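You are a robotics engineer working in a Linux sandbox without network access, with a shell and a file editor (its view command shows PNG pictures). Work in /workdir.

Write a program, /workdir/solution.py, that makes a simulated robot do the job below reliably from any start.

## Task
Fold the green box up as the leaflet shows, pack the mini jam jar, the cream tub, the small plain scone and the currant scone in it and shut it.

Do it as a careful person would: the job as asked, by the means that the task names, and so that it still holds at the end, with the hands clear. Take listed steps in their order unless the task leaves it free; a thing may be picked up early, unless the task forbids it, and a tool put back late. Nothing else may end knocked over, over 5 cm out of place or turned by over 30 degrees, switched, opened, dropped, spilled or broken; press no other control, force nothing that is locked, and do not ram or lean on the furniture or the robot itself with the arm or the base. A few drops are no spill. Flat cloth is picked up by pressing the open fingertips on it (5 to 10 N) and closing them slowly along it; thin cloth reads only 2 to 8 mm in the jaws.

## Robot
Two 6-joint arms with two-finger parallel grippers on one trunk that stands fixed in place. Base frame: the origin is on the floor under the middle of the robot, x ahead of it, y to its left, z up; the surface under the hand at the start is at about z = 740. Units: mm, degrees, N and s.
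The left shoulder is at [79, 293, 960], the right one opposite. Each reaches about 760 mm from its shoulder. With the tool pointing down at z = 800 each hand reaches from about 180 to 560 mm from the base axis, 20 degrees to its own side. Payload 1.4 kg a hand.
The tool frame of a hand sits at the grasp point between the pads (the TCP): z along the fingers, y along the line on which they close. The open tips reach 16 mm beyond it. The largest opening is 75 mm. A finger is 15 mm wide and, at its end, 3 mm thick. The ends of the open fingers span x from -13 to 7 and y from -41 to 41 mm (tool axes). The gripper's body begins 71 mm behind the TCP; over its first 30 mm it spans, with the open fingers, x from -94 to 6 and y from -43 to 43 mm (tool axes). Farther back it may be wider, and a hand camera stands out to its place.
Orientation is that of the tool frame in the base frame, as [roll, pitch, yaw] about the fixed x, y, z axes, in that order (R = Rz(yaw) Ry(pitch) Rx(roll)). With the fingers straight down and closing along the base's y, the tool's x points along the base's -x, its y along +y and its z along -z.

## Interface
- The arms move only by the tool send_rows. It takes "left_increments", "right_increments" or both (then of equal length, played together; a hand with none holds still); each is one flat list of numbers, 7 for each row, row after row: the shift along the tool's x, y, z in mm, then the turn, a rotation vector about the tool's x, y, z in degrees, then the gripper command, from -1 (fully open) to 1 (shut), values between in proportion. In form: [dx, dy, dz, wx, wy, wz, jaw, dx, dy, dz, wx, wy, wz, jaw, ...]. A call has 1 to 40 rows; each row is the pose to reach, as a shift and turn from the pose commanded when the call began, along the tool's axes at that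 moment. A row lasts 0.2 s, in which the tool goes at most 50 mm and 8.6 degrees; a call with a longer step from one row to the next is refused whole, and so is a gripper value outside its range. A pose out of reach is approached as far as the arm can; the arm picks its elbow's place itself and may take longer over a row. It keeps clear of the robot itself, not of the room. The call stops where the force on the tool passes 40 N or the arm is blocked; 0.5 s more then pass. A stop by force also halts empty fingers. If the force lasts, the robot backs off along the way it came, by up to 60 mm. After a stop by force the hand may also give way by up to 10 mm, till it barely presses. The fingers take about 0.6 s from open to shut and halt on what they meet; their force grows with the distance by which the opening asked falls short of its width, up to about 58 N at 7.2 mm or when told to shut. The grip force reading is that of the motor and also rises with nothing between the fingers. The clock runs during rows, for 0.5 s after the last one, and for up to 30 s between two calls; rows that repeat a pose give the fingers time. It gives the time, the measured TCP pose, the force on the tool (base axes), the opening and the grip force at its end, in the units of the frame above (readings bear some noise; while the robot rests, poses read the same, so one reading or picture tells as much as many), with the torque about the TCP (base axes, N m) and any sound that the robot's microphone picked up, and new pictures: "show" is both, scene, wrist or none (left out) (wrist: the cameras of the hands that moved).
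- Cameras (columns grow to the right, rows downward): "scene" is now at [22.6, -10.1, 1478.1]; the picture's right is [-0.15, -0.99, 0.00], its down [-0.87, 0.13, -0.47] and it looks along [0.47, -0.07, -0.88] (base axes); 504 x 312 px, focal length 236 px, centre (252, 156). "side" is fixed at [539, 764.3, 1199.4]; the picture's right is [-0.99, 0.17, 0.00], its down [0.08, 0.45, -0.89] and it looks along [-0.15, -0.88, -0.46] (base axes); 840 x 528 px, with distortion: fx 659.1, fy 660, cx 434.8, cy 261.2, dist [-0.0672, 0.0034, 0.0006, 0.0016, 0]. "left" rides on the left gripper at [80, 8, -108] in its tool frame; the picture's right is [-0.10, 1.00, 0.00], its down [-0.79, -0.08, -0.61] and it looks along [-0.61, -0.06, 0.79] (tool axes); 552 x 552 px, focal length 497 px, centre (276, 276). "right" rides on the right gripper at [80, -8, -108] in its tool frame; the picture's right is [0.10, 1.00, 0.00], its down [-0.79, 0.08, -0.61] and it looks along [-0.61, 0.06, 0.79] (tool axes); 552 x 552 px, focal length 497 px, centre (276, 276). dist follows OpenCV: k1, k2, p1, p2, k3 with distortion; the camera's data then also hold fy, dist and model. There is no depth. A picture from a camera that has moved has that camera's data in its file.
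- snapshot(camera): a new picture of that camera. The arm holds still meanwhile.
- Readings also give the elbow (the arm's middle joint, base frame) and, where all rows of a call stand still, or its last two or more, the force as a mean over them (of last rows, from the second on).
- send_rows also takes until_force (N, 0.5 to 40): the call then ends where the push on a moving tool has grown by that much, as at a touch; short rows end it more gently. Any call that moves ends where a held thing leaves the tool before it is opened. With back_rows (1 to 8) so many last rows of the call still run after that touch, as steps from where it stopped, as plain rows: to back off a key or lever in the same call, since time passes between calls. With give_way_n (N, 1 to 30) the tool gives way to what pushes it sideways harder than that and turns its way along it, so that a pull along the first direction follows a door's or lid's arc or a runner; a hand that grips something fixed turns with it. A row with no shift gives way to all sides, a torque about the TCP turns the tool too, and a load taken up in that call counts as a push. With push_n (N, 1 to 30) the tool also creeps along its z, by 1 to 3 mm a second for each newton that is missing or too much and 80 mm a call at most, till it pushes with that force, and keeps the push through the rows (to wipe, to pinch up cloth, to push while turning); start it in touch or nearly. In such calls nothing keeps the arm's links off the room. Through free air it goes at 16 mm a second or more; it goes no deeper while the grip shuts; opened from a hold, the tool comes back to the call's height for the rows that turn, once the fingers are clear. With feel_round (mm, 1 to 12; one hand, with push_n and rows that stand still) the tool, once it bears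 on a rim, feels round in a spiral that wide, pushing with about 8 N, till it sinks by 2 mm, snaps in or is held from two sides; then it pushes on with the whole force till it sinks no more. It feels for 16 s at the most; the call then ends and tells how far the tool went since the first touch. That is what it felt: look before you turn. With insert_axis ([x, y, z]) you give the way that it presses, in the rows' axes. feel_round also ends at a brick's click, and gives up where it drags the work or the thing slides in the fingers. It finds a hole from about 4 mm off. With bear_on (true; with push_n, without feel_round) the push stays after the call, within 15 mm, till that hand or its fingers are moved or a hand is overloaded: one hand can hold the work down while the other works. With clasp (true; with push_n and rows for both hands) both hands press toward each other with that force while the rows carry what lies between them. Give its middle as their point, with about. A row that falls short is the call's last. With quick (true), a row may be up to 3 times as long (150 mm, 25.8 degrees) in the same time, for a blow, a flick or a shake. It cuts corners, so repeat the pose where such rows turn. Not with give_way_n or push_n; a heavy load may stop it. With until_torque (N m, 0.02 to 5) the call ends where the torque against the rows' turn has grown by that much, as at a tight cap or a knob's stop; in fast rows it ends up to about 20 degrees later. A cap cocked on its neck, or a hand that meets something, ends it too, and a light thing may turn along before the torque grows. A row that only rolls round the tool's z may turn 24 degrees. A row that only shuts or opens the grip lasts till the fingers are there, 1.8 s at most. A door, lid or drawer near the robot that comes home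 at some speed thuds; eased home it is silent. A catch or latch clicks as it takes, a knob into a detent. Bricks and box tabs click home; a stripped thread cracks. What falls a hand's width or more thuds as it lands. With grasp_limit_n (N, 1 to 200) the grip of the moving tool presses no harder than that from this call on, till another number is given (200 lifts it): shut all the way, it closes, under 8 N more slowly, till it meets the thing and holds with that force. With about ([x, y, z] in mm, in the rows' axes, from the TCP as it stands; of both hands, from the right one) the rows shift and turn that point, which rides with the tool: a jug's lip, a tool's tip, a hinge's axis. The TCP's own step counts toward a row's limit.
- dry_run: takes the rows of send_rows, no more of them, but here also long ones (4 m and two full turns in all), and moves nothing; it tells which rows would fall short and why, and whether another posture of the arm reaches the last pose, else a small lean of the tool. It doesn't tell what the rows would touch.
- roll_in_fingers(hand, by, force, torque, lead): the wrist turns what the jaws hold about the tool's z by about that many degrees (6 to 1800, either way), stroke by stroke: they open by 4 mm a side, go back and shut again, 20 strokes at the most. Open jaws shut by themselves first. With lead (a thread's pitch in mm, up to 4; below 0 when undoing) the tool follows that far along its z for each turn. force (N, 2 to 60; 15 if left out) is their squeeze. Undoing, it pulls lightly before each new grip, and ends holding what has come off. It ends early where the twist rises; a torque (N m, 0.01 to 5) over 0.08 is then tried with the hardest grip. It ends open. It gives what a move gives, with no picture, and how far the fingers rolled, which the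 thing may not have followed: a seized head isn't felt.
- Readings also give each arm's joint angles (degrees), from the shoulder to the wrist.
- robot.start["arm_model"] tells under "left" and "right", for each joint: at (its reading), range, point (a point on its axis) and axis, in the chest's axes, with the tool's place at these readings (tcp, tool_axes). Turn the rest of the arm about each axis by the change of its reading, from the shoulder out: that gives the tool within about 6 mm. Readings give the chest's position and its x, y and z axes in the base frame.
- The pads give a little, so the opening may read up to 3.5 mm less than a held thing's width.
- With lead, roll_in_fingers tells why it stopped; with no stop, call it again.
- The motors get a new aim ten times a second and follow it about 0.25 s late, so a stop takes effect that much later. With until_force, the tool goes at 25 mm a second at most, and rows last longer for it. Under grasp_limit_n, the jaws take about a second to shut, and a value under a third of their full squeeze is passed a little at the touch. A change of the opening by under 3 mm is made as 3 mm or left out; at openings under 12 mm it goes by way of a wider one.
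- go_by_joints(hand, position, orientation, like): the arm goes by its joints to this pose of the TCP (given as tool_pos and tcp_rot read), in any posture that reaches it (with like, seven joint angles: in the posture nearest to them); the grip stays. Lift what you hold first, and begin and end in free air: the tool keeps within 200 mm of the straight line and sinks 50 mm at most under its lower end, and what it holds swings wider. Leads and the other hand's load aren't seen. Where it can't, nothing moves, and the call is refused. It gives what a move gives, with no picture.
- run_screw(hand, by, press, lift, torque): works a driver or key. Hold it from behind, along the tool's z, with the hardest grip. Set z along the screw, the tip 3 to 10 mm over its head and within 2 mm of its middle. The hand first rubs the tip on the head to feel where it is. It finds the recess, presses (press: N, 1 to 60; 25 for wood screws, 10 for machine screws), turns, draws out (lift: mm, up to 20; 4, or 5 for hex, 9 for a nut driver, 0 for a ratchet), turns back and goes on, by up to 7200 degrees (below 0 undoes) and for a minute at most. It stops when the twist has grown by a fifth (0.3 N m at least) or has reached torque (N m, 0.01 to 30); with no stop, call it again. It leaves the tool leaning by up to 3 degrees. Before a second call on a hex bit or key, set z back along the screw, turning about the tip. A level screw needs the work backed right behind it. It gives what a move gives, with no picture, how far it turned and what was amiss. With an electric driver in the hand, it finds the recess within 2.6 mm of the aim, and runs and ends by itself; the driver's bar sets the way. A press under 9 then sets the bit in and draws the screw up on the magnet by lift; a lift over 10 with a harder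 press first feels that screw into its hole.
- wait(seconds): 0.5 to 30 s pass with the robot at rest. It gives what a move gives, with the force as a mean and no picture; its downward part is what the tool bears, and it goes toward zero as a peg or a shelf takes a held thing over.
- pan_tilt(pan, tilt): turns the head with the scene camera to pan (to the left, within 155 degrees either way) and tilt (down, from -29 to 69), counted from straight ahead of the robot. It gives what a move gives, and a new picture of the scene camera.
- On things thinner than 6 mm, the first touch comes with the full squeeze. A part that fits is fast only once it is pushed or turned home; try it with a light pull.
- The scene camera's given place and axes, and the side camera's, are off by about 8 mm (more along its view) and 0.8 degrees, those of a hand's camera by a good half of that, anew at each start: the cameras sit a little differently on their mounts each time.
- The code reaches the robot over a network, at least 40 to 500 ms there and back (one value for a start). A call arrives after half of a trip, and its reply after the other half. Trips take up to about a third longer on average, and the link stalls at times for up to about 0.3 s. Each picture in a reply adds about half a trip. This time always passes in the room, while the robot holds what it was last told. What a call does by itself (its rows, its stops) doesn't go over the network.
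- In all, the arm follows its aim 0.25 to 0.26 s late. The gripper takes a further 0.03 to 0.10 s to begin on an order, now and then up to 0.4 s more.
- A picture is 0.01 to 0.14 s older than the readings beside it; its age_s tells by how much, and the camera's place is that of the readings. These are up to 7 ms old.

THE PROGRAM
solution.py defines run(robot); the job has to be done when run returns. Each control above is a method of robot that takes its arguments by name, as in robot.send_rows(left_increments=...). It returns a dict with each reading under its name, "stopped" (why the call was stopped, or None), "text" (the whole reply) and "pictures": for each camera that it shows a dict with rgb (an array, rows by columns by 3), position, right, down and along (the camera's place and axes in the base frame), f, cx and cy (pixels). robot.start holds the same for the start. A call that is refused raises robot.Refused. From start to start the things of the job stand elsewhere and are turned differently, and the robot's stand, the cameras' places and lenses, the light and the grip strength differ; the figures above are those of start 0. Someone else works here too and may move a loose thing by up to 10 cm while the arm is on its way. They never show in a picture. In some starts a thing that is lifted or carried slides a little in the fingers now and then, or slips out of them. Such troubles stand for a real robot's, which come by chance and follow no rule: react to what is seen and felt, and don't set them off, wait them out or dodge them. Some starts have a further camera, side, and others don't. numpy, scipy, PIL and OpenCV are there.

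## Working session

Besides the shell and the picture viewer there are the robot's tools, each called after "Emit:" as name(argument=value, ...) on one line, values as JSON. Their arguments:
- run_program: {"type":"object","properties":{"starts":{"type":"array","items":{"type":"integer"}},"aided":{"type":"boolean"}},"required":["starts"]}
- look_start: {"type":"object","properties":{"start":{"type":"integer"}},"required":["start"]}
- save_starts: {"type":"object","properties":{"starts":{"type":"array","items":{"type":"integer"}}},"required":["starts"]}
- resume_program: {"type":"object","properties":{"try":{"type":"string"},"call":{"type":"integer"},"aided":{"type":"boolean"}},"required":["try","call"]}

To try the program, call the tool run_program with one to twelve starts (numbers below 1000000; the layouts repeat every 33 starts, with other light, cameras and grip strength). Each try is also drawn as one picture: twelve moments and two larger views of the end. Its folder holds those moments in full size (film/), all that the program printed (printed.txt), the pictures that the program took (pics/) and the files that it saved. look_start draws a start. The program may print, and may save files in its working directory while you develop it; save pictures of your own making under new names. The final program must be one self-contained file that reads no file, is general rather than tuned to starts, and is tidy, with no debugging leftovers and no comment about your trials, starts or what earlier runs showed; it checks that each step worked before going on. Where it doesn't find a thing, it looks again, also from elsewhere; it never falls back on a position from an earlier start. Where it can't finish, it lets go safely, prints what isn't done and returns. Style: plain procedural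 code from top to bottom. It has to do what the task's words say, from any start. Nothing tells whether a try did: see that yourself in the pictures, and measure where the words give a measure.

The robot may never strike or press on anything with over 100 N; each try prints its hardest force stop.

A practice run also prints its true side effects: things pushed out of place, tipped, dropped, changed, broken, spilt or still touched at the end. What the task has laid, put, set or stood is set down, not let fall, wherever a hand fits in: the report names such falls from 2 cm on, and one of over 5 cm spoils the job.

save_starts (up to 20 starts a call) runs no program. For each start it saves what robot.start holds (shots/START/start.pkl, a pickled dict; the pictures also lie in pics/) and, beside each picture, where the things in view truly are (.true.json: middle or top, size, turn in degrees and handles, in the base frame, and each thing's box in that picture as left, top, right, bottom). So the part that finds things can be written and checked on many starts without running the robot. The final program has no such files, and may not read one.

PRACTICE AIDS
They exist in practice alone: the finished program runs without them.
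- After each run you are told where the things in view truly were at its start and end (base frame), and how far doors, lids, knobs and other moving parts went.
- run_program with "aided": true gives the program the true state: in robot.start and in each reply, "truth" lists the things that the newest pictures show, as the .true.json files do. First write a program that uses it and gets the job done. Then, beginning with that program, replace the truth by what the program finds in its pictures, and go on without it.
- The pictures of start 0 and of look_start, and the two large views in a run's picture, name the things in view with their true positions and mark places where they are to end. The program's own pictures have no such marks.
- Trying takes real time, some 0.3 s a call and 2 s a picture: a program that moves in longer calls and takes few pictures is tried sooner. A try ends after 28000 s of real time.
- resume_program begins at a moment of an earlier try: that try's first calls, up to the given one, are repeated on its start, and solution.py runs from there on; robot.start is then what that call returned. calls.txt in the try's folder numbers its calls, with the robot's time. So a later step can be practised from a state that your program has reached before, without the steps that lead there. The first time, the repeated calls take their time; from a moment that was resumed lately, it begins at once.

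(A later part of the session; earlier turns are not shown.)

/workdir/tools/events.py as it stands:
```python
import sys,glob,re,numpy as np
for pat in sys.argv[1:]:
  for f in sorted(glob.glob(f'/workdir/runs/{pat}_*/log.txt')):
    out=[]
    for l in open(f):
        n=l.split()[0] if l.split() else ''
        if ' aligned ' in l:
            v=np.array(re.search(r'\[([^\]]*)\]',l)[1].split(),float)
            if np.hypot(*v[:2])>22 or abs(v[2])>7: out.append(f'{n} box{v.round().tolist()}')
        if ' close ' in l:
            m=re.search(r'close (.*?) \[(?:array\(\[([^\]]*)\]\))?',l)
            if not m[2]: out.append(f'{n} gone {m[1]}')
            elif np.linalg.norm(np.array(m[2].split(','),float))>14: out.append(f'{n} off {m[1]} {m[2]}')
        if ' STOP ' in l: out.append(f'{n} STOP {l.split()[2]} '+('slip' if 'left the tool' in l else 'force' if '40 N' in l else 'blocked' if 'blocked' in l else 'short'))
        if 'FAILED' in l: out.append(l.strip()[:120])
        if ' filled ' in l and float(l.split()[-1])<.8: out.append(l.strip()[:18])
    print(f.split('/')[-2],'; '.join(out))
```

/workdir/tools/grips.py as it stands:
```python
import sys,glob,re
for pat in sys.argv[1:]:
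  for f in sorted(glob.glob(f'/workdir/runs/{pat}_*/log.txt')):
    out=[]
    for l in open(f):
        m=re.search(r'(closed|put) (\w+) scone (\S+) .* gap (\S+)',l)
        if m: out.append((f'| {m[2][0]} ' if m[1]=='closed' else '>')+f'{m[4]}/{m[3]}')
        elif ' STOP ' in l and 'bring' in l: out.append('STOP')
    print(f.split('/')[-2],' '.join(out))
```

Emit:
run_program(starts=[689,722,755,788], aided=true)

```text
start 689: the program ran to its end; ended at 114 s after 55 calls; force stops 0; side effects: tea plain broken; tea plain was dropped, not set down; small plain scone was let fall 11 cm into its place; picture: runs/119_start689/film.png
truly, at the start (base frame, mm): green box middle [471.0, 192.0, 742.0], turned -47.0 degrees; mini jam jar middle [352.0, -271.0, 761.0], turned -131.0 degrees; green box inside top [474.0, 195.0, 744.0], turned -47.0 degrees; cream tub middle [219.0, 62.0, 757.0], turned 8.0 degrees; small plain scone middle [273.0, 431.0, 758.0], turned -168.0 degrees; currant scone middle [447.0, 449.0, 758.0], turned 175.0 degrees; green box front wall middle [402.0, 128.0, 743.0], turned to 0.0 degrees (shut 90.0, open 0.0); striped candy cane middle [299.0, 534.0, 786.0], turned -90.0 degrees; green box left inner wall middle [329.0, 345.0, 742.0], turned to 0.1 degrees (shut 90.0, open 0.0); green box left wall top middle [353.0, 319.0, 742.0], turned to 0.1 degrees (shut 90.0, open 0.0); green box left front ear middle [316.0, 222.0, 742.0], turned to -0.0 degrees (shut 90.0, open 0.0); gingerbread chimney middle [399.0, 537.0, 784.0], turned -90.0 degrees; green box left outer wall middle [378.0, 292.0, 742.0], turned to 0.2 degrees (shut 90.0, open 0.0); green box right front ear middle [490.0, 35.0, 744.0], turned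 to 1.2 degrees (shut 90.0, open 0.0); pointed fir biscuit middle [349.0, 572.0, 791.0], turned -90.0 degrees; green box left back ear middle [453.0, 349.0, 742.0], turned to 0.2 degrees (shut 90.0, open 0.0)
truly, at the end (base frame, mm): green box middle [471.0, 192.0, 742.0], turned -47.0 degrees; mini jam jar middle [352.0, -271.0, 761.0], turned -131.0 degrees; green box inside top [474.0, 195.0, 744.0], turned -47.0 degrees; cream tub middle [219.0, 62.0, 757.0], turned 8.0 degrees; small plain scone middle [475.0, 534.0, 780.0], turned 155.0 degrees; currant scone middle [447.0, 449.0, 758.0], turned 175.0 degrees; striped candy cane middle [299.0, 534.0, 786.0], turned -90.0 degrees; gingerbread chimney middle [399.0, 537.0, 784.0], turned -90.0 degrees; pointed fir biscuit middle [349.0, 572.0, 791.0], turned -90.0 degrees; green box left inner wall middle [329.0, 345.0, 742.0], turned to 0.1 degrees (shut 90.0, open 0.0); green box left wall top middle [353.0, 319.0, 742.0], turned to 0.1 degrees (shut 90.0, open 0.0); gingerbread fence middle [299.0, 618.0, 770.0], turned -90.0 degrees; green box left outer wall middle [378.0, 292.0, 742.0], turned to 0.2 degrees (shut 90.0, open 0.0); green box left back ear middle [453.0, 349.0, 742.0], turned to 0.2 degrees (shut 90.0, open 0.0); gingerbread roof panel middle [449.0, 621.0, 798.0], turned -90.0 degrees; green box left front ear middle [316.0, 222.0, 742.0], turned to -0.0 degrees (shut 90.0, open 0.0)
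truly, parts that move: green box front wall turns from 90 (shut) to 0 (open) degrees: 0 at the start, 0 to 0 on the way, 0 at the end; green box left inner wall turns from 90 (shut) to 0 (open) degrees: 0.1 at the start, 0.1 to 0.1 on the way, 0.1 at the end; green box left wall top turns from 90 (shut) to 0 (open) degrees: 0.1 at the start, 0.1 to 0.1 on the way, 0.1 at the end; green box left front ear turns from 90 (shut) to 0 (open) degrees: -0 at the start, -0 to -0 on the way, -0 at the end; green box left outer wall turns from 90 (shut) to 0 (open) degrees: 0.2 at the start, 0.2 to 0.2 on the way, 0.2 at the end; green box right front ear turns from 90 (shut) to 0 (open) degrees: 1.2 at the start, 1.2 to 1.2 on the way, 1.2 at the end; green box left back ear turns from 90 (shut) to 0 (open) degrees: 0.2 at the start, 0.2 to 0.2 on the way, 0.2 at the end; green box back wall turns from 90 (shut) to 0 (open) degrees: 0.1 at the start, 0.1 to 0.1 on the way, 0.1 at the end
Not done: the box is not laid out, folded, packed, shut. Reason: the first scone is not to be seen.

start 722: the program ran to its end; ended at 1164 s after 553 calls; force stops 0; side effects: tea fruit broken; picture: runs/119_start722/film.png
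truly, at the start (base frame, mm): green box middle [471.0, 192.0, 742.0], turned -47.0 degrees; mini jam jar middle [352.0, -271.0, 761.0], turned -131.0 degrees; green box inside top [474.0, 195.0, 744.0], turned -47.0 degrees; cream tub middle [219.0, 62.0, 757.0], turned 8.0 degrees; small plain scone middle [273.0, 431.0, 758.0], turned -168.0 degrees; currant scone middle [447.0, 449.0, 758.0], turned 175.0 degrees; green box left front ear middle [316.0, 222.0, 742.0], turned to -0.0 degrees (shut 90.0, open 0.0); green box left inner wall middle [329.0, 345.0, 742.0], turned to 0.1 degrees (shut 90.0, open 0.0); green box left wall top middle [353.0, 319.0, 742.0], turned to 0.1 degrees (shut 90.0, open 0.0); green box left outer wall middle [378.0, 292.0, 742.0], turned to 0.2 degrees (shut 90.0, open 0.0); green box front wall middle [402.0, 128.0, 743.0], turned to 0.0 degrees (shut 90.0, open 0.0); green box left back ear middle [453.0, 349.0, 742.0], turned to 0.2 degrees (shut 90.0, open 0.0); striped candy cane middle [299.0, 534.0, 786.0], turned -90.0 degrees; green box right front ear middle [490.0, 35.0, 744.0], turned to 1.2 degrees (shut 90.0, open 0.0); gingerbread chimney middle [399.0, 537.0, 784.0], turned -90.0 degrees; pointed fir biscuit middle [349.0, 572.0, 791.0], turned -90.0 degrees
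truly, at the end (base frame, mm): green box middle [378.0, 158.0, 741.0], turned -89.0 degrees; mini jam jar middle [404.0, 138.0, 764.0], turned -136.0 degrees; green box inside top [382.0, 158.0, 743.0], turned -89.0 degrees; cream tub middle [359.0, 109.0, 760.0], turned -152.0 degrees; small plain scone middle [398.0, 201.0, 761.0], turned 118.0 degrees; currant scone middle [357.0, 173.0, 761.0], turned -10.0 degrees; striped candy cane middle [299.0, 534.0, 786.0], turned -90.0 degrees; green box left wall top middle [375.0, 258.0, 808.0], turned to 83.6 degrees (shut 90.0, open 0.0); gingerbread chimney middle [399.0, 537.0, 784.0], turned -90.0 degrees; pointed fir biscuit middle [349.0, 572.0, 791.0], turned -90.0 degrees; green box left front ear middle [341.0, 258.0, 773.0], turned to 89.5 degrees (shut 90.0, open 0.0); green box left outer wall middle [375.0, 262.0, 775.0], turned to 89.6 degrees (shut 90.0, open 0.0); green box left lid wing middle [376.0, 250.0, 781.0], turned to 90.3 degrees (shut 90.0, open 0.0); green box left inner wall middle [375.0, 255.0, 776.0], turned to 95.7 degrees (shut 90.0, open 0.0); gingerbread fence middle [299.0, 618.0, 770.0], turned -90.0 degrees; green box left back ear middle [409.0, 259.0, 773.0], turned to 89.6 degrees (shut 90.0, open 0.0)
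truly, parts that move: green box left front ear turns from 90 (shut) to 0 (open) degrees: -0 at the start, -62.7 to 172 on the way, 89.5 at the end; green box left inner wall turns from 90 (shut) to 0 (open) degrees: 0.1 at the start, 0 to 102.7 on the way, 95.7 at the end; green box left wall top turns from 90 (shut) to 0 (open) degrees: 0.1 at the start, 0 to 98.7 on the way, 83.6 at the end; green box left outer wall turns from 90 (shut) to 0 (open) degrees: 0.2 at the start, -0.1 to 90.4 on the way, 89.6 at the end; green box front wall turns from 90 (shut) to 0 (open) degrees: 0 at the start, 0 to 157.1 on the way, 89.4 at the end; green box left back ear turns from 90 (shut) to 0 (open) degrees: 0.2 at the start, 0.2 to 172 on the way, 89.6 at the end; green box right front ear turns from 90 (shut) to 0 (open) degrees: 1.2 at the start, -62.7 to 172 on the way, 89.5 at the end; green box back wall turns from 90 (shut) to 0 (open) degrees: 0.1 at the start, -0.1 to 92.2 on the way, 90.9 at the end

start 755: the program ran to its end; ended at 1227 s after 549 calls; force stops 0; side effects: none; picture: runs/119_start755/film.png
truly, at the start (base frame, mm): green box middle [471.0, 192.0, 742.0], turned -47.0 degrees; mini jam jar middle [352.0, -271.0, 761.0], turned -131.0 degrees; green box inside top [474.0, 195.0, 744.0], turned -47.0 degrees; cream tub middle [219.0, 62.0, 757.0], turned 8.0 degrees; small plain scone middle [273.0, 431.0, 758.0], turned -168.0 degrees; currant scone middle [447.0, 449.0, 758.0], turned 175.0 degrees; green box left inner wall middle [329.0, 345.0, 742.0], turned to 0.1 degrees (shut 90.0, open 0.0); green box left wall top middle [353.0, 319.0, 742.0], turned to 0.1 degrees (shut 90.0, open 0.0); green box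 left outer wall middle [378.0, 292.0, 742.0], turned to 0.2 degrees (shut 90.0, open 0.0); green box left front ear middle [316.0, 222.0, 742.0], turned to -0.0 degrees (shut 90.0, open 0.0); green box left back ear middle [453.0, 349.0, 742.0], turned to 0.2 degrees (shut 90.0, open 0.0); striped candy cane middle [299.0, 534.0, 786.0], turned -90.0 degrees; green box front wall middle [402.0, 128.0, 743.0], turned to 0.0 degrees (shut 90.0, open 0.0); gingerbread chimney middle [399.0, 537.0, 784.0], turned -90.0 degrees; green box right front ear middle [490.0, 35.0, 744.0], turned to 1.2 degrees (shut 90.0, open 0.0); pointed fir biscuit middle [349.0, 572.0, 791.0], turned -90.0 degrees
truly, at the end (base frame, mm): green box middle [382.0, 155.0, 741.0], turned -90.0 degrees; mini jam jar middle [407.0, 136.0, 764.0], turned -138.0 degrees; green box inside top [386.0, 155.0, 743.0], turned -90.0 degrees; cream tub middle [362.0, 107.0, 760.0], turned -169.0 degrees; small plain scone middle [403.0, 201.0, 761.0], turned 137.0 degrees; currant scone middle [362.0, 172.0, 761.0], turned -11.0 degrees; striped candy cane middle [299.0, 534.0, 786.0], turned -90.0 degrees; green box left wall top middle [382.0, 256.0, 808.0], turned to 82.6 degrees (shut 90.0, open 0.0); gingerbread chimney middle [399.0, 537.0, 784.0], turned -90.0 degrees; pointed fir biscuit middle [349.0, 572.0, 791.0], turned -90.0 degrees; green box left front ear middle [348.0, 256.0, 774.0], turned to 89.6 degrees (shut 90.0, open 0.0); green box left outer wall middle [382.0, 259.0, 775.0], turned to 89.6 degrees (shut 90.0, open 0.0); green box left lid wing middle [383.0, 247.0, 781.0], turned to 90.6 degrees (shut 90.0, open 0.0); green box left inner wall middle [382.0, 252.0, 776.0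], turned to 96.7 degrees (shut 90.0, open 0.0); gingerbread fence middle [299.0, 618.0, 770.0], turned -90.0 degrees; green box left back ear middle [416.0, 255.0, 773.0], turned to 89.6 degrees (shut 90.0, open 0.0)
truly, parts that move: green box left inner wall turns from 90 (shut) to 0 (open) degrees: 0.1 at the start, 0 to 109.7 on the way, 96.7 at the end; green box left wall top turns from 90 (shut) to 0 (open) degrees: 0.1 at the start, 0 to 98.3 on the way, 82.6 at the end; green box left outer wall turns from 90 (shut) to 0 (open) degrees: 0.2 at the start, -0.1 to 90.4 on the way, 89.6 at the end; green box left front ear turns from 90 (shut) to 0 (open) degrees: -0 at the start, -68.3 to 172 on the way, 89.6 at the end; green box left back ear turns from 90 (shut) to 0 (open) degrees: 0.2 at the start, 0.2 to 172 on the way, 89.6 at the end; green box front wall turns from 90 (shut) to 0 (open) degrees: 0 at the start, 0 to 159 on the way, 89.2 at the end; green box right front ear turns from 90 (shut) to 0 (open) degrees: 1.2 at the start, -68.3 to 172 on the way, 89.5 at the end; green box back wall turns from 90 (shut) to 0 (open) degrees: 0.1 at the start, -0.1 to 92.2 on the way, 91.1 at the end

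start 788: the program ran to its end; ended at 1268 s after 497 calls; force stops 0; side effects: none; picture: runs/119_start788/film.png
truly, at the start (base frame, mm): green box middle [471.0, 192.0, 742.0], turned -47.0 degrees; mini jam jar middle [352.0, -271.0, 761.0], turned -131.0 degrees; green box inside top [474.0, 195.0, 744.0], turned -47.0 degrees; cream tub middle [219.0, 62.0, 757.0], turned 8.0 degrees; small plain scone middle [273.0, 431.0, 758.0], turned -168.0 degrees; currant scone middle [447.0, 449.0, 758.0], turned 175.0 degrees; striped candy cane middle [299.0, 534.0, 786.0], turned -90.0 degrees; gingerbread fence middle [299.0, 618.0, 770.0], turned -90.0 degrees; red door biscuit middle [299.0, 701.0, 777.0], turned -90.0 degrees; flat-topped fir biscuit middle [349.0, 668.0, 785.0], turned -90.0 degrees; pointed fir biscuit middle [349.0, 572.0, 791.0], turned -90.0 degrees; gingerbread side wall middle [399.0, 651.0, 784.0], turned -90.0 degrees; green box front wall middle [402.0, 128.0, 743.0], turned to 0.0 degrees (shut 90.0, open 0.0); gingerbread chimney middle [399.0, 537.0, 784.0], turned -90.0 degrees; slotted biscuit stand middle [399.0, 620.0, 751.0], turned -90.0 degrees; gingerbread roof panel middle [449.0, 620.0, 798.0], turned -90.0 degrees
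truly, at the end (base frame, mm): green box middle [384.0, 192.0, 741.0], turned -89.0 degrees; mini jam jar middle [364.0, 202.0, 764.0], turned -165.0 degrees; green box inside top [388.0, 192.0, 743.0], turned -89.0 degrees; cream tub middle [410.0, 174.0, 760.0], turned -171.0 degrees; small plain scone middle [366.0, 142.0, 760.0], turned 101.0 degrees; currant scone middle [405.0, 237.0, 761.0], turned 138.0 degrees; green box left lid wing middle [421.0, 284.0, 869.0], turned to 92.1 degrees (shut 90.0, open 0.0); striped candy cane middle [299.0, 534.0, 786.0], turned -90.0 degrees; green box left wall top middle [383.0, 292.0, 808.0], turned to 81.2 degrees (shut 90.0, open 0.0); green box tuck flap middle [448.0, 193.0, 957.0], turned to 0.3 degrees (shut 90.0, open 0.0); green box left front ear middle [349.0, 292.0, 773.0], turned to 89.6 degrees (shut 90.0, open 0.0); gingerbread chimney middle [399.0, 537.0, 784.0], turned -90.0 degrees; pointed fir biscuit middle [349.0, 572.0, 791.0], turned -90.0 degrees; green box left outer wall middle [383.0, 296.0, 775.0], turned to 89.6 degrees (shut 90.0, open 0.0); green box left inner wall middle [383.0, 289.0, 776.0], turned to 98.1 degrees (shut 90.0, open 0.0); green box left back ear middle [417.0, 293.0, 773.0], turned to 89.6 degrees (shut 90.0, open 0.0)
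truly, parts that move: green box front wall turns from 90 (shut) to 0 (open) degrees: 0 at the start, 0 to 159 on the way, 89.4 at the end; green box left front ear turns from 90 (shut) to 0 (open) degrees: -0 at the start, -70.1 to 172 on the way, 89.6 at the end; green box right front ear turns from 90 (shut) to 0 (open) degrees: 1.2 at the start, -70.1 to 172 on the way, 89.5 at the end; green box left inner wall turns from 90 (shut) to 0 (open) degrees: 0.1 at the start, 0 to 110.6 on the way, 98.1 at the end; green box left wall top turns from 90 (shut) to 0 (open) degrees: 0.1 at the start, 0 to 98.5 on the way, 81.2 at the end; green box left outer wall turns from 90 (shut) to 0 (open) degrees: 0.2 at the start, -0.1 to 90.4 on the way, 89.6 at the end; green box left back ear turns from 90 (shut) to 0 (open) degrees: 0.2 at the start, 0.2 to 172 on the way, 89.6 at the end; green box back wall turns from 90 (shut) to 0 (open) degrees: 0.1 at the start, -0.1 to 92.2 on the way, 89.6 at the end
Not done: the box is not shut. Reason: it found no way there; nothing moved.
```

```bash
cd /workdir && python3 tools/events.py 119; python3 tools/grips.py 119; echo; grep -E "spotted|grasp|close|there|put|park|filled|feel|STOP|FAIL" runs/119_start689/log.txt | cut -c1-200; echo; grep -E "scone|feel|STOP" runs/119_start722/log.txt | grep -v spotted | cut -c1-200; echo; tail -12 runs/119_start788/log.txt | cut -c1-300
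```

```text
119_start689 #41 STOP carry/bring slip; #50 FAILED <run_path>.Failed: the first scone is not to be seen ['run:2254', 'get_ready:1448', 'bring_blank:1428', 'clea
119_start722 #54 STOP grip/set_jaws slip; #107 STOP bring_blank/drag blocked; #108 STOP bring_blank/drag blocked; #119 STOP bring_blank/drag blocked; #120 STOP bring_blank/drag blocked
119_start755 #401 STOP grip/set_jaws slip
119_start788 #349 STOP lock_sides/seat_side short; #350 STOP lock_sides/seat_side short; #431 STOP pack_next/bring slip; #437 filled 0.0; #481 box[-26.0, 12.0, 1.0]; #490 FAILED Refused: it found no way there; nothing moved ['run:2254', 'shut:2230', 'fold_wings:2090', 'fold_wing:2081',
119_start689 | f 42.2/3.7 STOP >16.6/0.1
119_start722 | f 42.2/3.1 >42.2/2.4 | s 40.9/1.1 >36.3/3.2 | s 42.0/3.0 >41.8/2.8 STOP STOP STOP STOP | f 43.1/2.1 >43.1/2.2 | s 42.6/2.5 >42.6/3.1
119_start755 | f 41.3/3.2 >41.6/3.4 | s 42.0/3.0 >42.0/3.2 | s 41.3/3.7 >41.3/3.5 | f 39.5/6.0 >39.5/5.7 | s 43.0/1.8 >43.0/3.3
119_start788 | f 41.9/3.0 >41.9/2.9 | s 42.1/3.6 >42.1/2.5 | s 41.8/3.2 >41.8/3.1 STOP | f 41.8/3.2 >41.8/2.8

#30 spotted {'jar': array([270., 345.]), 'tub': array([-60., 219.]), 'first scone': array([-431.,  280.]), 'second scone': array([-448.,  456.])} []
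#31 spotted {'jar': array([270., 345.]), 'tub': array([-60., 219.]), 'first scone': array([-431.,  281.]), 'second scone': array([-449.,  456.])} []
#33 spotted {'jar': array([270., 345.]), 'tub': array([-60., 219.]), 'first scone': array([-432.,  281.]), 'second scone': array([-448.,  455.])} []
#33 grasp first scone 4.9 left 76 42
#35 close first scone [array([ 4.5, -3.8])] [array([-427.2,  277.2])]
#37 there first scone 0.64 0.64
#39 closed first scone 3.7 l tip [-311.7   18.7   10.9] err [ 0.4 -2.5 -1.1] F [ 0.4 -2.1  1.9] gap 42.2 
#40 park first scone [-520.  640.] 32.0 42
#41 STOP carry/bring stopped in row 15 (left hand): the held thing left the tool; the commanded pose is now the measured one []
#41 feel 41.0 0.0
#42 put first scone 0.1 l tip [-221.5  180.5  159. ] err [-0.3  0.6  0.1] F [ 0.5 -3.2 -0.9] gap 16.6 
#48 spotted {} ['first scone']
#50 spotted {} ['first scone']
#50 FAILED <run_path>.Failed: the first scone is not to be seen ['run:2254', 'get_ready:1448', 'bring_blank:1428', 'clear_site:1381', 'park:1366', 'find_things:1122']

#33 grasp first scone 4.9 left 77 42
#35 close first scone [array([ 5.3, -3.7])] [array([-431.7,  279.5])]
#37 there first scone 0.68 0.68
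#39 closed first scone 3.1 l tip [-310.2   18.6   11.5] err [ 0.5 -1.5 -0.5] F [0.3 0.  1.4] gap 42.2 
#40 park first scone [-544.  640.] 32.0 42
#43 put first scone 2.4 l tip [-144.6  361.5   13.9] err [-0.2 -0.8  2.9] F [ 0.4 -1.4  1.4] gap 42.2 
#47 grasp second scone 6.3 left 91 32
#50 close second scone [array([ 4.3, -5.3])] [array([-452. ,  453.8])]
#52 there second scone 0.7 0.7
#54 STOP grip/set_jaws stopped in row 6 (left hand): the held thing left the tool; the commanded pose is now the measured one []
#55 closed second scone 1.1 l tip [-205.4  159.6   10.6] err [ 0.3 -0.  -1.4] F [ 0.  -1.  -1.3] gap 40.9 
#55 feel 40.9 1.1
#57 park second scone [-16. 364.] 45.0 32
#60 put second scone 3.2 l tip [  57.5 -203.8   11.3] err [-0.3 -1.6  0.3] F [-0.5  0.3  2.3] gap 36.3 
#66 grasp second scone 2.2 right 47 22
#69 close second scone [array([ 0.7, -3. ])] [array([-17.2, 357.8])]
#71 there second scone 0.58 0.58
#73 closed second scone 3.0 r tip [  47.2 -207.5   11.4] err [-2.3 -3.5 -0.6] F [-0.1 -0.7  1.8] gap 42.0 
#74 park second scone [356. 412.] 21.0 22
#77 put second scone 2.8 r tip [ 360.4 -421.3   10.1] err [-0.5 -3.1 -0.9] F [-0.3  0.8  0.8] gap 41.8 
#107 STOP bring_blank/drag stopped in row 5 (right hand): the arm was blocked (hand on something outside); the commanded pose is now the measured one []
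#108 STOP bring_blank/drag stopped in row 22 (right hand): the arm was blocked (hand on something outside); the commanded pose is now the measured one []
#119 STOP bring_blank/drag stopped in row 5 (right hand): the arm was blocked (hand on something outside); the commanded pose is now the measured one []
#120 STOP bring_blank/drag stopped in row 20 (right hand): the arm was blocked (hand on something outside); the commanded pose is now the measured one []
#403 grasp first scone 4.6 left 23 44
#406 close first scone [array([-0.6, -0.5])] [array([-544.3,  640.5])]
#409 there first scone 0.74 0.74
#411 closed first scone 2.1 l tip [-379.7  274.5   11.7] err [-0.9 -0.2 -0.3] F [0.  1.9 0.5] gap 43.1 
#416 put first scone 2.2 l tip [-42.1  29.3  15.5] err [-0.1  0.1  0.5] F [ 0.8 -1.7  3.1] gap 43.1 
#456 grasp second scone 1.9 right -9 24
#458 close second scone [array([-3.7, -2.2])] [array([353.2, 410.2])]
#460 there second scone 0.57 0.57
#462 closed second scone 2.5 r tip [513.3  16.2  10.5] err [-1.4 -1.3 -1.5] F [-0.5 -0.9  1.1] gap 42.6 
#467 put second scone 3.1 r tip [-15.2 -21.4  18.3] err [ 0.8 -0.1  3.3] F [-1.1  1.2  4.2] gap 42.6 

#481 filled 1.0
#481 SAVED packed4
#481 SAVED packed
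#484 tuck r tip [ 53.5  61.3 220.7] err [-1.5  1.8  1.2] F [ 2.  -3.  -0.8] gap 2.2 
#485 BEND left 4 [-379.2  440.9  139.5  -84.8  -49.7  -12.5]
#485 BEND left 13 [-379.2  440.9  139.2  -84.8  -53.6    6.4]
#486 BEND left 13 [-369.2  456.   134.2  -84.8  -53.6    6.4]
#487 BEND left 8 [-325.6  463.7  129.2  -84.8  -53.7    5.6]
#489 BEND left 5 [-417.1  369.1  190.   -79.8  -39.6  -12.4]
#490 FAILED Refused: it found no way there; nothing moved ['run:2254', 'shut:2230', 'fold_wings:2090', 'fold_wing:2081', 'inspect:1575', 'stand_by:1570', 'jump:413', 'call:399', 'call:67', '_answer:53']
#490 SAVED failed
#490 BEND left 7 [-417.1  369.1  190.   -79.8  -42.    -6.1]
```

```bash
cd /workdir && awk '{k=substr($1,2)+0; if (k>=425 && k<=481) print}' runs/119_start788/log.txt | grep -v EXTRA | cut -c1-150; awk '{k=substr($1,2)+0; if (k>=104 && k<=122) print}' runs/119_start722/log.txt | grep -v "EXTRA\|spotted" | cut -c1-230; grep -E "plain|fruit" runs/112_start683/log.txt | cut -c1-160 | head -20
```

```text
#426 there jar 0.95 0.95
#428 closed jar 16.3 r tip [433.1 -26.8   8.7] err [ 1.8 -3.1 -3.3] F [-0.5 -1.1  0.4] gap 42.1 
#431 STOP pack_next/bring stopped in row 11 (right hand): the held thing left the tool; the commanded pose is now the measured one []
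#431 put jar 0.0 r tip [ 93.  -20.8  99.5] err [0. 0. 0.] F [-0.4  0.8 -0.5] gap 13.9 
#437 aligned [-3.   3.8 -0.2] []
#437 CMP  [-162.1  380.6   -0.2] d[ 0.9  9.6 -0.2] Fr=88? Ba=91? lOu=89 lTo=90/81 lIn=90/98 lFrEa=90 lBaEa=90? rOu=88? rTo=90? rIn=90? rFrEa=90? rBaEa
#437 filled 0.0
#438 spotted {'jar': array([-34., 355.]), 'first scone': array([369., 392.])} []
#438 grasp first scone 1.8 right -12 24
#440 close first scone [array([-4.5, -3.4])] [array([364.7, 388.7])]
#442 there first scone 0.76 0.76
#444 closed first scone 3.2 r tip [525.9  10.2  11.6] err [-0.9 -0.9 -0.4] F [ 0.6 -1.5  1.9] gap 41.8 
#449 put first scone 2.8 r tip [ 43.8 -22.1  18.5] err [-0.2 -0.8  3.5] F [ 1.1 -0.3  2.3] gap 41.8 
#454 aligned [-3.   2.2 -1.2] []
#454 CMP  [-162.2  380.6   -0.3] d[ 0.8  9.6 -0.3] Fr=88? Ba=91? lOu=89 lTo=90/81 lIn=90/98 lFrEa=90 lBaEa=90? rOu=88? rTo=90? rIn=90? rFrEa=90? rBaEa
#454 filled 1.0
#454 SAVED packed3
#455 spotted {'jar': array([-34., 355.])} []
#455 grasp jar 18.6 right 68 28
#458 close jar [array([-0.4, -0.1])] [array([-34. , 355.4])]
#460 there jar 0.88 0.88
#464 spotted {'jar': array([-34., 355.])} []
#464 grasp jar 20.6 right 69 28
#467 close jar [array([-0.2,  0.6])] [array([-34.6, 355.6])]
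#469 there jar 0.88 0.88
#471 closed jar 15.5 r tip [126.6 -25.3  10.2] err [ 0.3 -1.6 -1.8] F [ 1.1 -1.7  1.7] gap 42.1 
#476 put jar 15.7 r tip [-17.3 -15.8  40.2] err [-1.3  4.6 25.2] F [ 0.4 -0.8  7.5] gap 42.1 
#481 aligned [-26.2  12.    1. ] []
#481 CMP  [-192.2  394.9    0.2] d[ 0.8  9.9 -0.8] Fr=88? Ba=91? lOu=89 lTo=90/81 lIn=90/98 lFrEa=90 lBaEa=90 rOu=88? rTo=90? rIn=90? rFrEa=90? rBaEa=
#481 filled 1.0
#481 SAVED packed4
#481 SAVED packed
#104 CMP  [-247.7  504.5   24.6] d[-2.7  3.5 -0.4]
#105 pair [array([-392.,  439.,    3.,    0.,  -20.,  -25.]), array([-225.,  605.,    3.,    0.,   51.,  -57.])]
#107 STOP bring_blank/drag stopped in row 5 (right hand): the arm was blocked (hand on something outside); the commanded pose is now the measured one []
#108 STOP bring_blank/drag stopped in row 22 (right hand): the arm was blocked (hand on something outside); the commanded pose is now the measured one []
#110 dragged [-247.7  504.5   24.6] -> [-257.1  451.     9.7]
#116 CMP  [-262.6  497.4   19.2] d[-2.6  4.4 -0.8]
#117 pair [array([-417.,  449.,    3.,    0.,  -20.,  -25.]), array([-235.,  597.,    3.,    0.,   52.,  -57.])]
#119 STOP bring_blank/drag stopped in row 5 (right hand): the arm was blocked (hand on something outside); the commanded pose is now the measured one []
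#120 STOP bring_blank/drag stopped in row 20 (right hand): the arm was blocked (hand on something outside); the commanded pose is now the measured one []
#122 dragged [-262.6  497.4   19.2] -> [-255.1  434.2    6.2]
#41 plain 200 ['43.9/1.1', '39.8/4.0', '39.8/3.9', '39.8/4.1', '39.8/4.5', '39.8/4.0'] [(620, 322)]
#54 plain 5 ['42.7/1.8', '41.5/0.1', '41.3/0.1', '41.3/0.0', '41.3/0.1', '41.5/1.4'] [[620.0, 320.0, 761.0]]
#66 plain 200 ['44.4/0.7', '39.6/1.0', '39.6/1.7', '39.6/0.8', '39.6/1.2', '39.6/1.3'] [[639.0, 319.0, 761.0]]
#77 plain 5 ['42.7/0.2', '39.8/0.9', '39.8/0.6', '39.8/1.2', '39.8/0.8', '39.8/1.4'] [[637.0, 319.0, 761.0]]
#89 plain 200 ['43.9/0.1', '39.4/1.8', '39.4/1.3', '39.4/1.2', '39.4/1.4', '39.4/2.2'] [[637.0, 317.0, 761.0]]
#101 plain 5 ['44.2/0.1', '40.8/0.6', '40.8/0.3', '40.8/0.9', '40.8/0.7', '40.8/0.8'] [[638.0, 316.0, 761.0]]
#112 plain 200 ['44.4/0.1', '39.4/1.6', '39.4/1.1', '39.4/0.7', '39.4/1.1', '39.6/1.1'] [[638.0, 315.0, 761.0]]
#123 plain 5 ['43.2/0.1', '40.6/0.8', '40.6/0.4', '40.6/0.4', '40.6/1.1', '40.6/0.0'] [[636.0, 314.0, 761.0]]
#135 plain 200 ['44.4/0.1', '39.4/1.3', '39.4/0.8', '39.4/0.9', '39.4/1.0', '39.4/0.7'] [[635.0, 312.0, 761.0]]
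#146 plain 5 ['43.4/0.7', '39.6/0.8', '39.6/0.2', '39.6/0.9', '39.6/0.9', '39.6/1.2'] [[636.0, 310.0, 761.0]]
#157 plain 200 ['44.4/0.0', '39.1/1.1', '41.3/0.0', '41.3/0.0', '41.5/0.5', '41.0/2.1'] [[635.0, 309.0, 761.0]]
#168 plain 5 ['43.0/0.5', '42.0/0.2', '41.3/0.6', '41.3/0.8', '41.3/0.1', '41.3/0.7'] [[653.0, 309.0, 761.0]]
#179 plain 200 ['44.2/0.1', '42.2/0.0', '41.3/0.1', '41.3/0.1', '41.0/0.9', '41.0/0.6'] [[650.0, 309.0, 761.0]]
#190 plain 5 ['44.2/0.0', '41.3/0.8', '41.3/1.2', '41.3/0.3', '41.3/0.4', '41.3/1.1'] [[661.0, 309.0, 761.0]]
```

```bash
cd /workdir && rm -f view/a.png; python3 - <<'E'
import glob,cv2,numpy as np
ims=[]
for d in ['119_start722','119_start755','119_start788']:
    fs=sorted(glob.glob(f'runs/{d}/pics/*_scene.png'))
    for f in [fs[2]]+[fs[int(len(fs)*k)] for k in (.25,.7,.85)]+[fs[-3]]:
        im=cv2.imread(f)[40:250,110:430]; cv2.putText(im,d[:3]+'_'+d[9:]+' '+f.split('/')[-1][:3],(2,14),0,.5,(0,255,255),1); ims.append(im)
cv2.imwrite('view/a.png',np.vstack([np.hstack(ims[i:i+5]) for i in range(0,len(ims),5)]))
E
```

```text
(no output)
```

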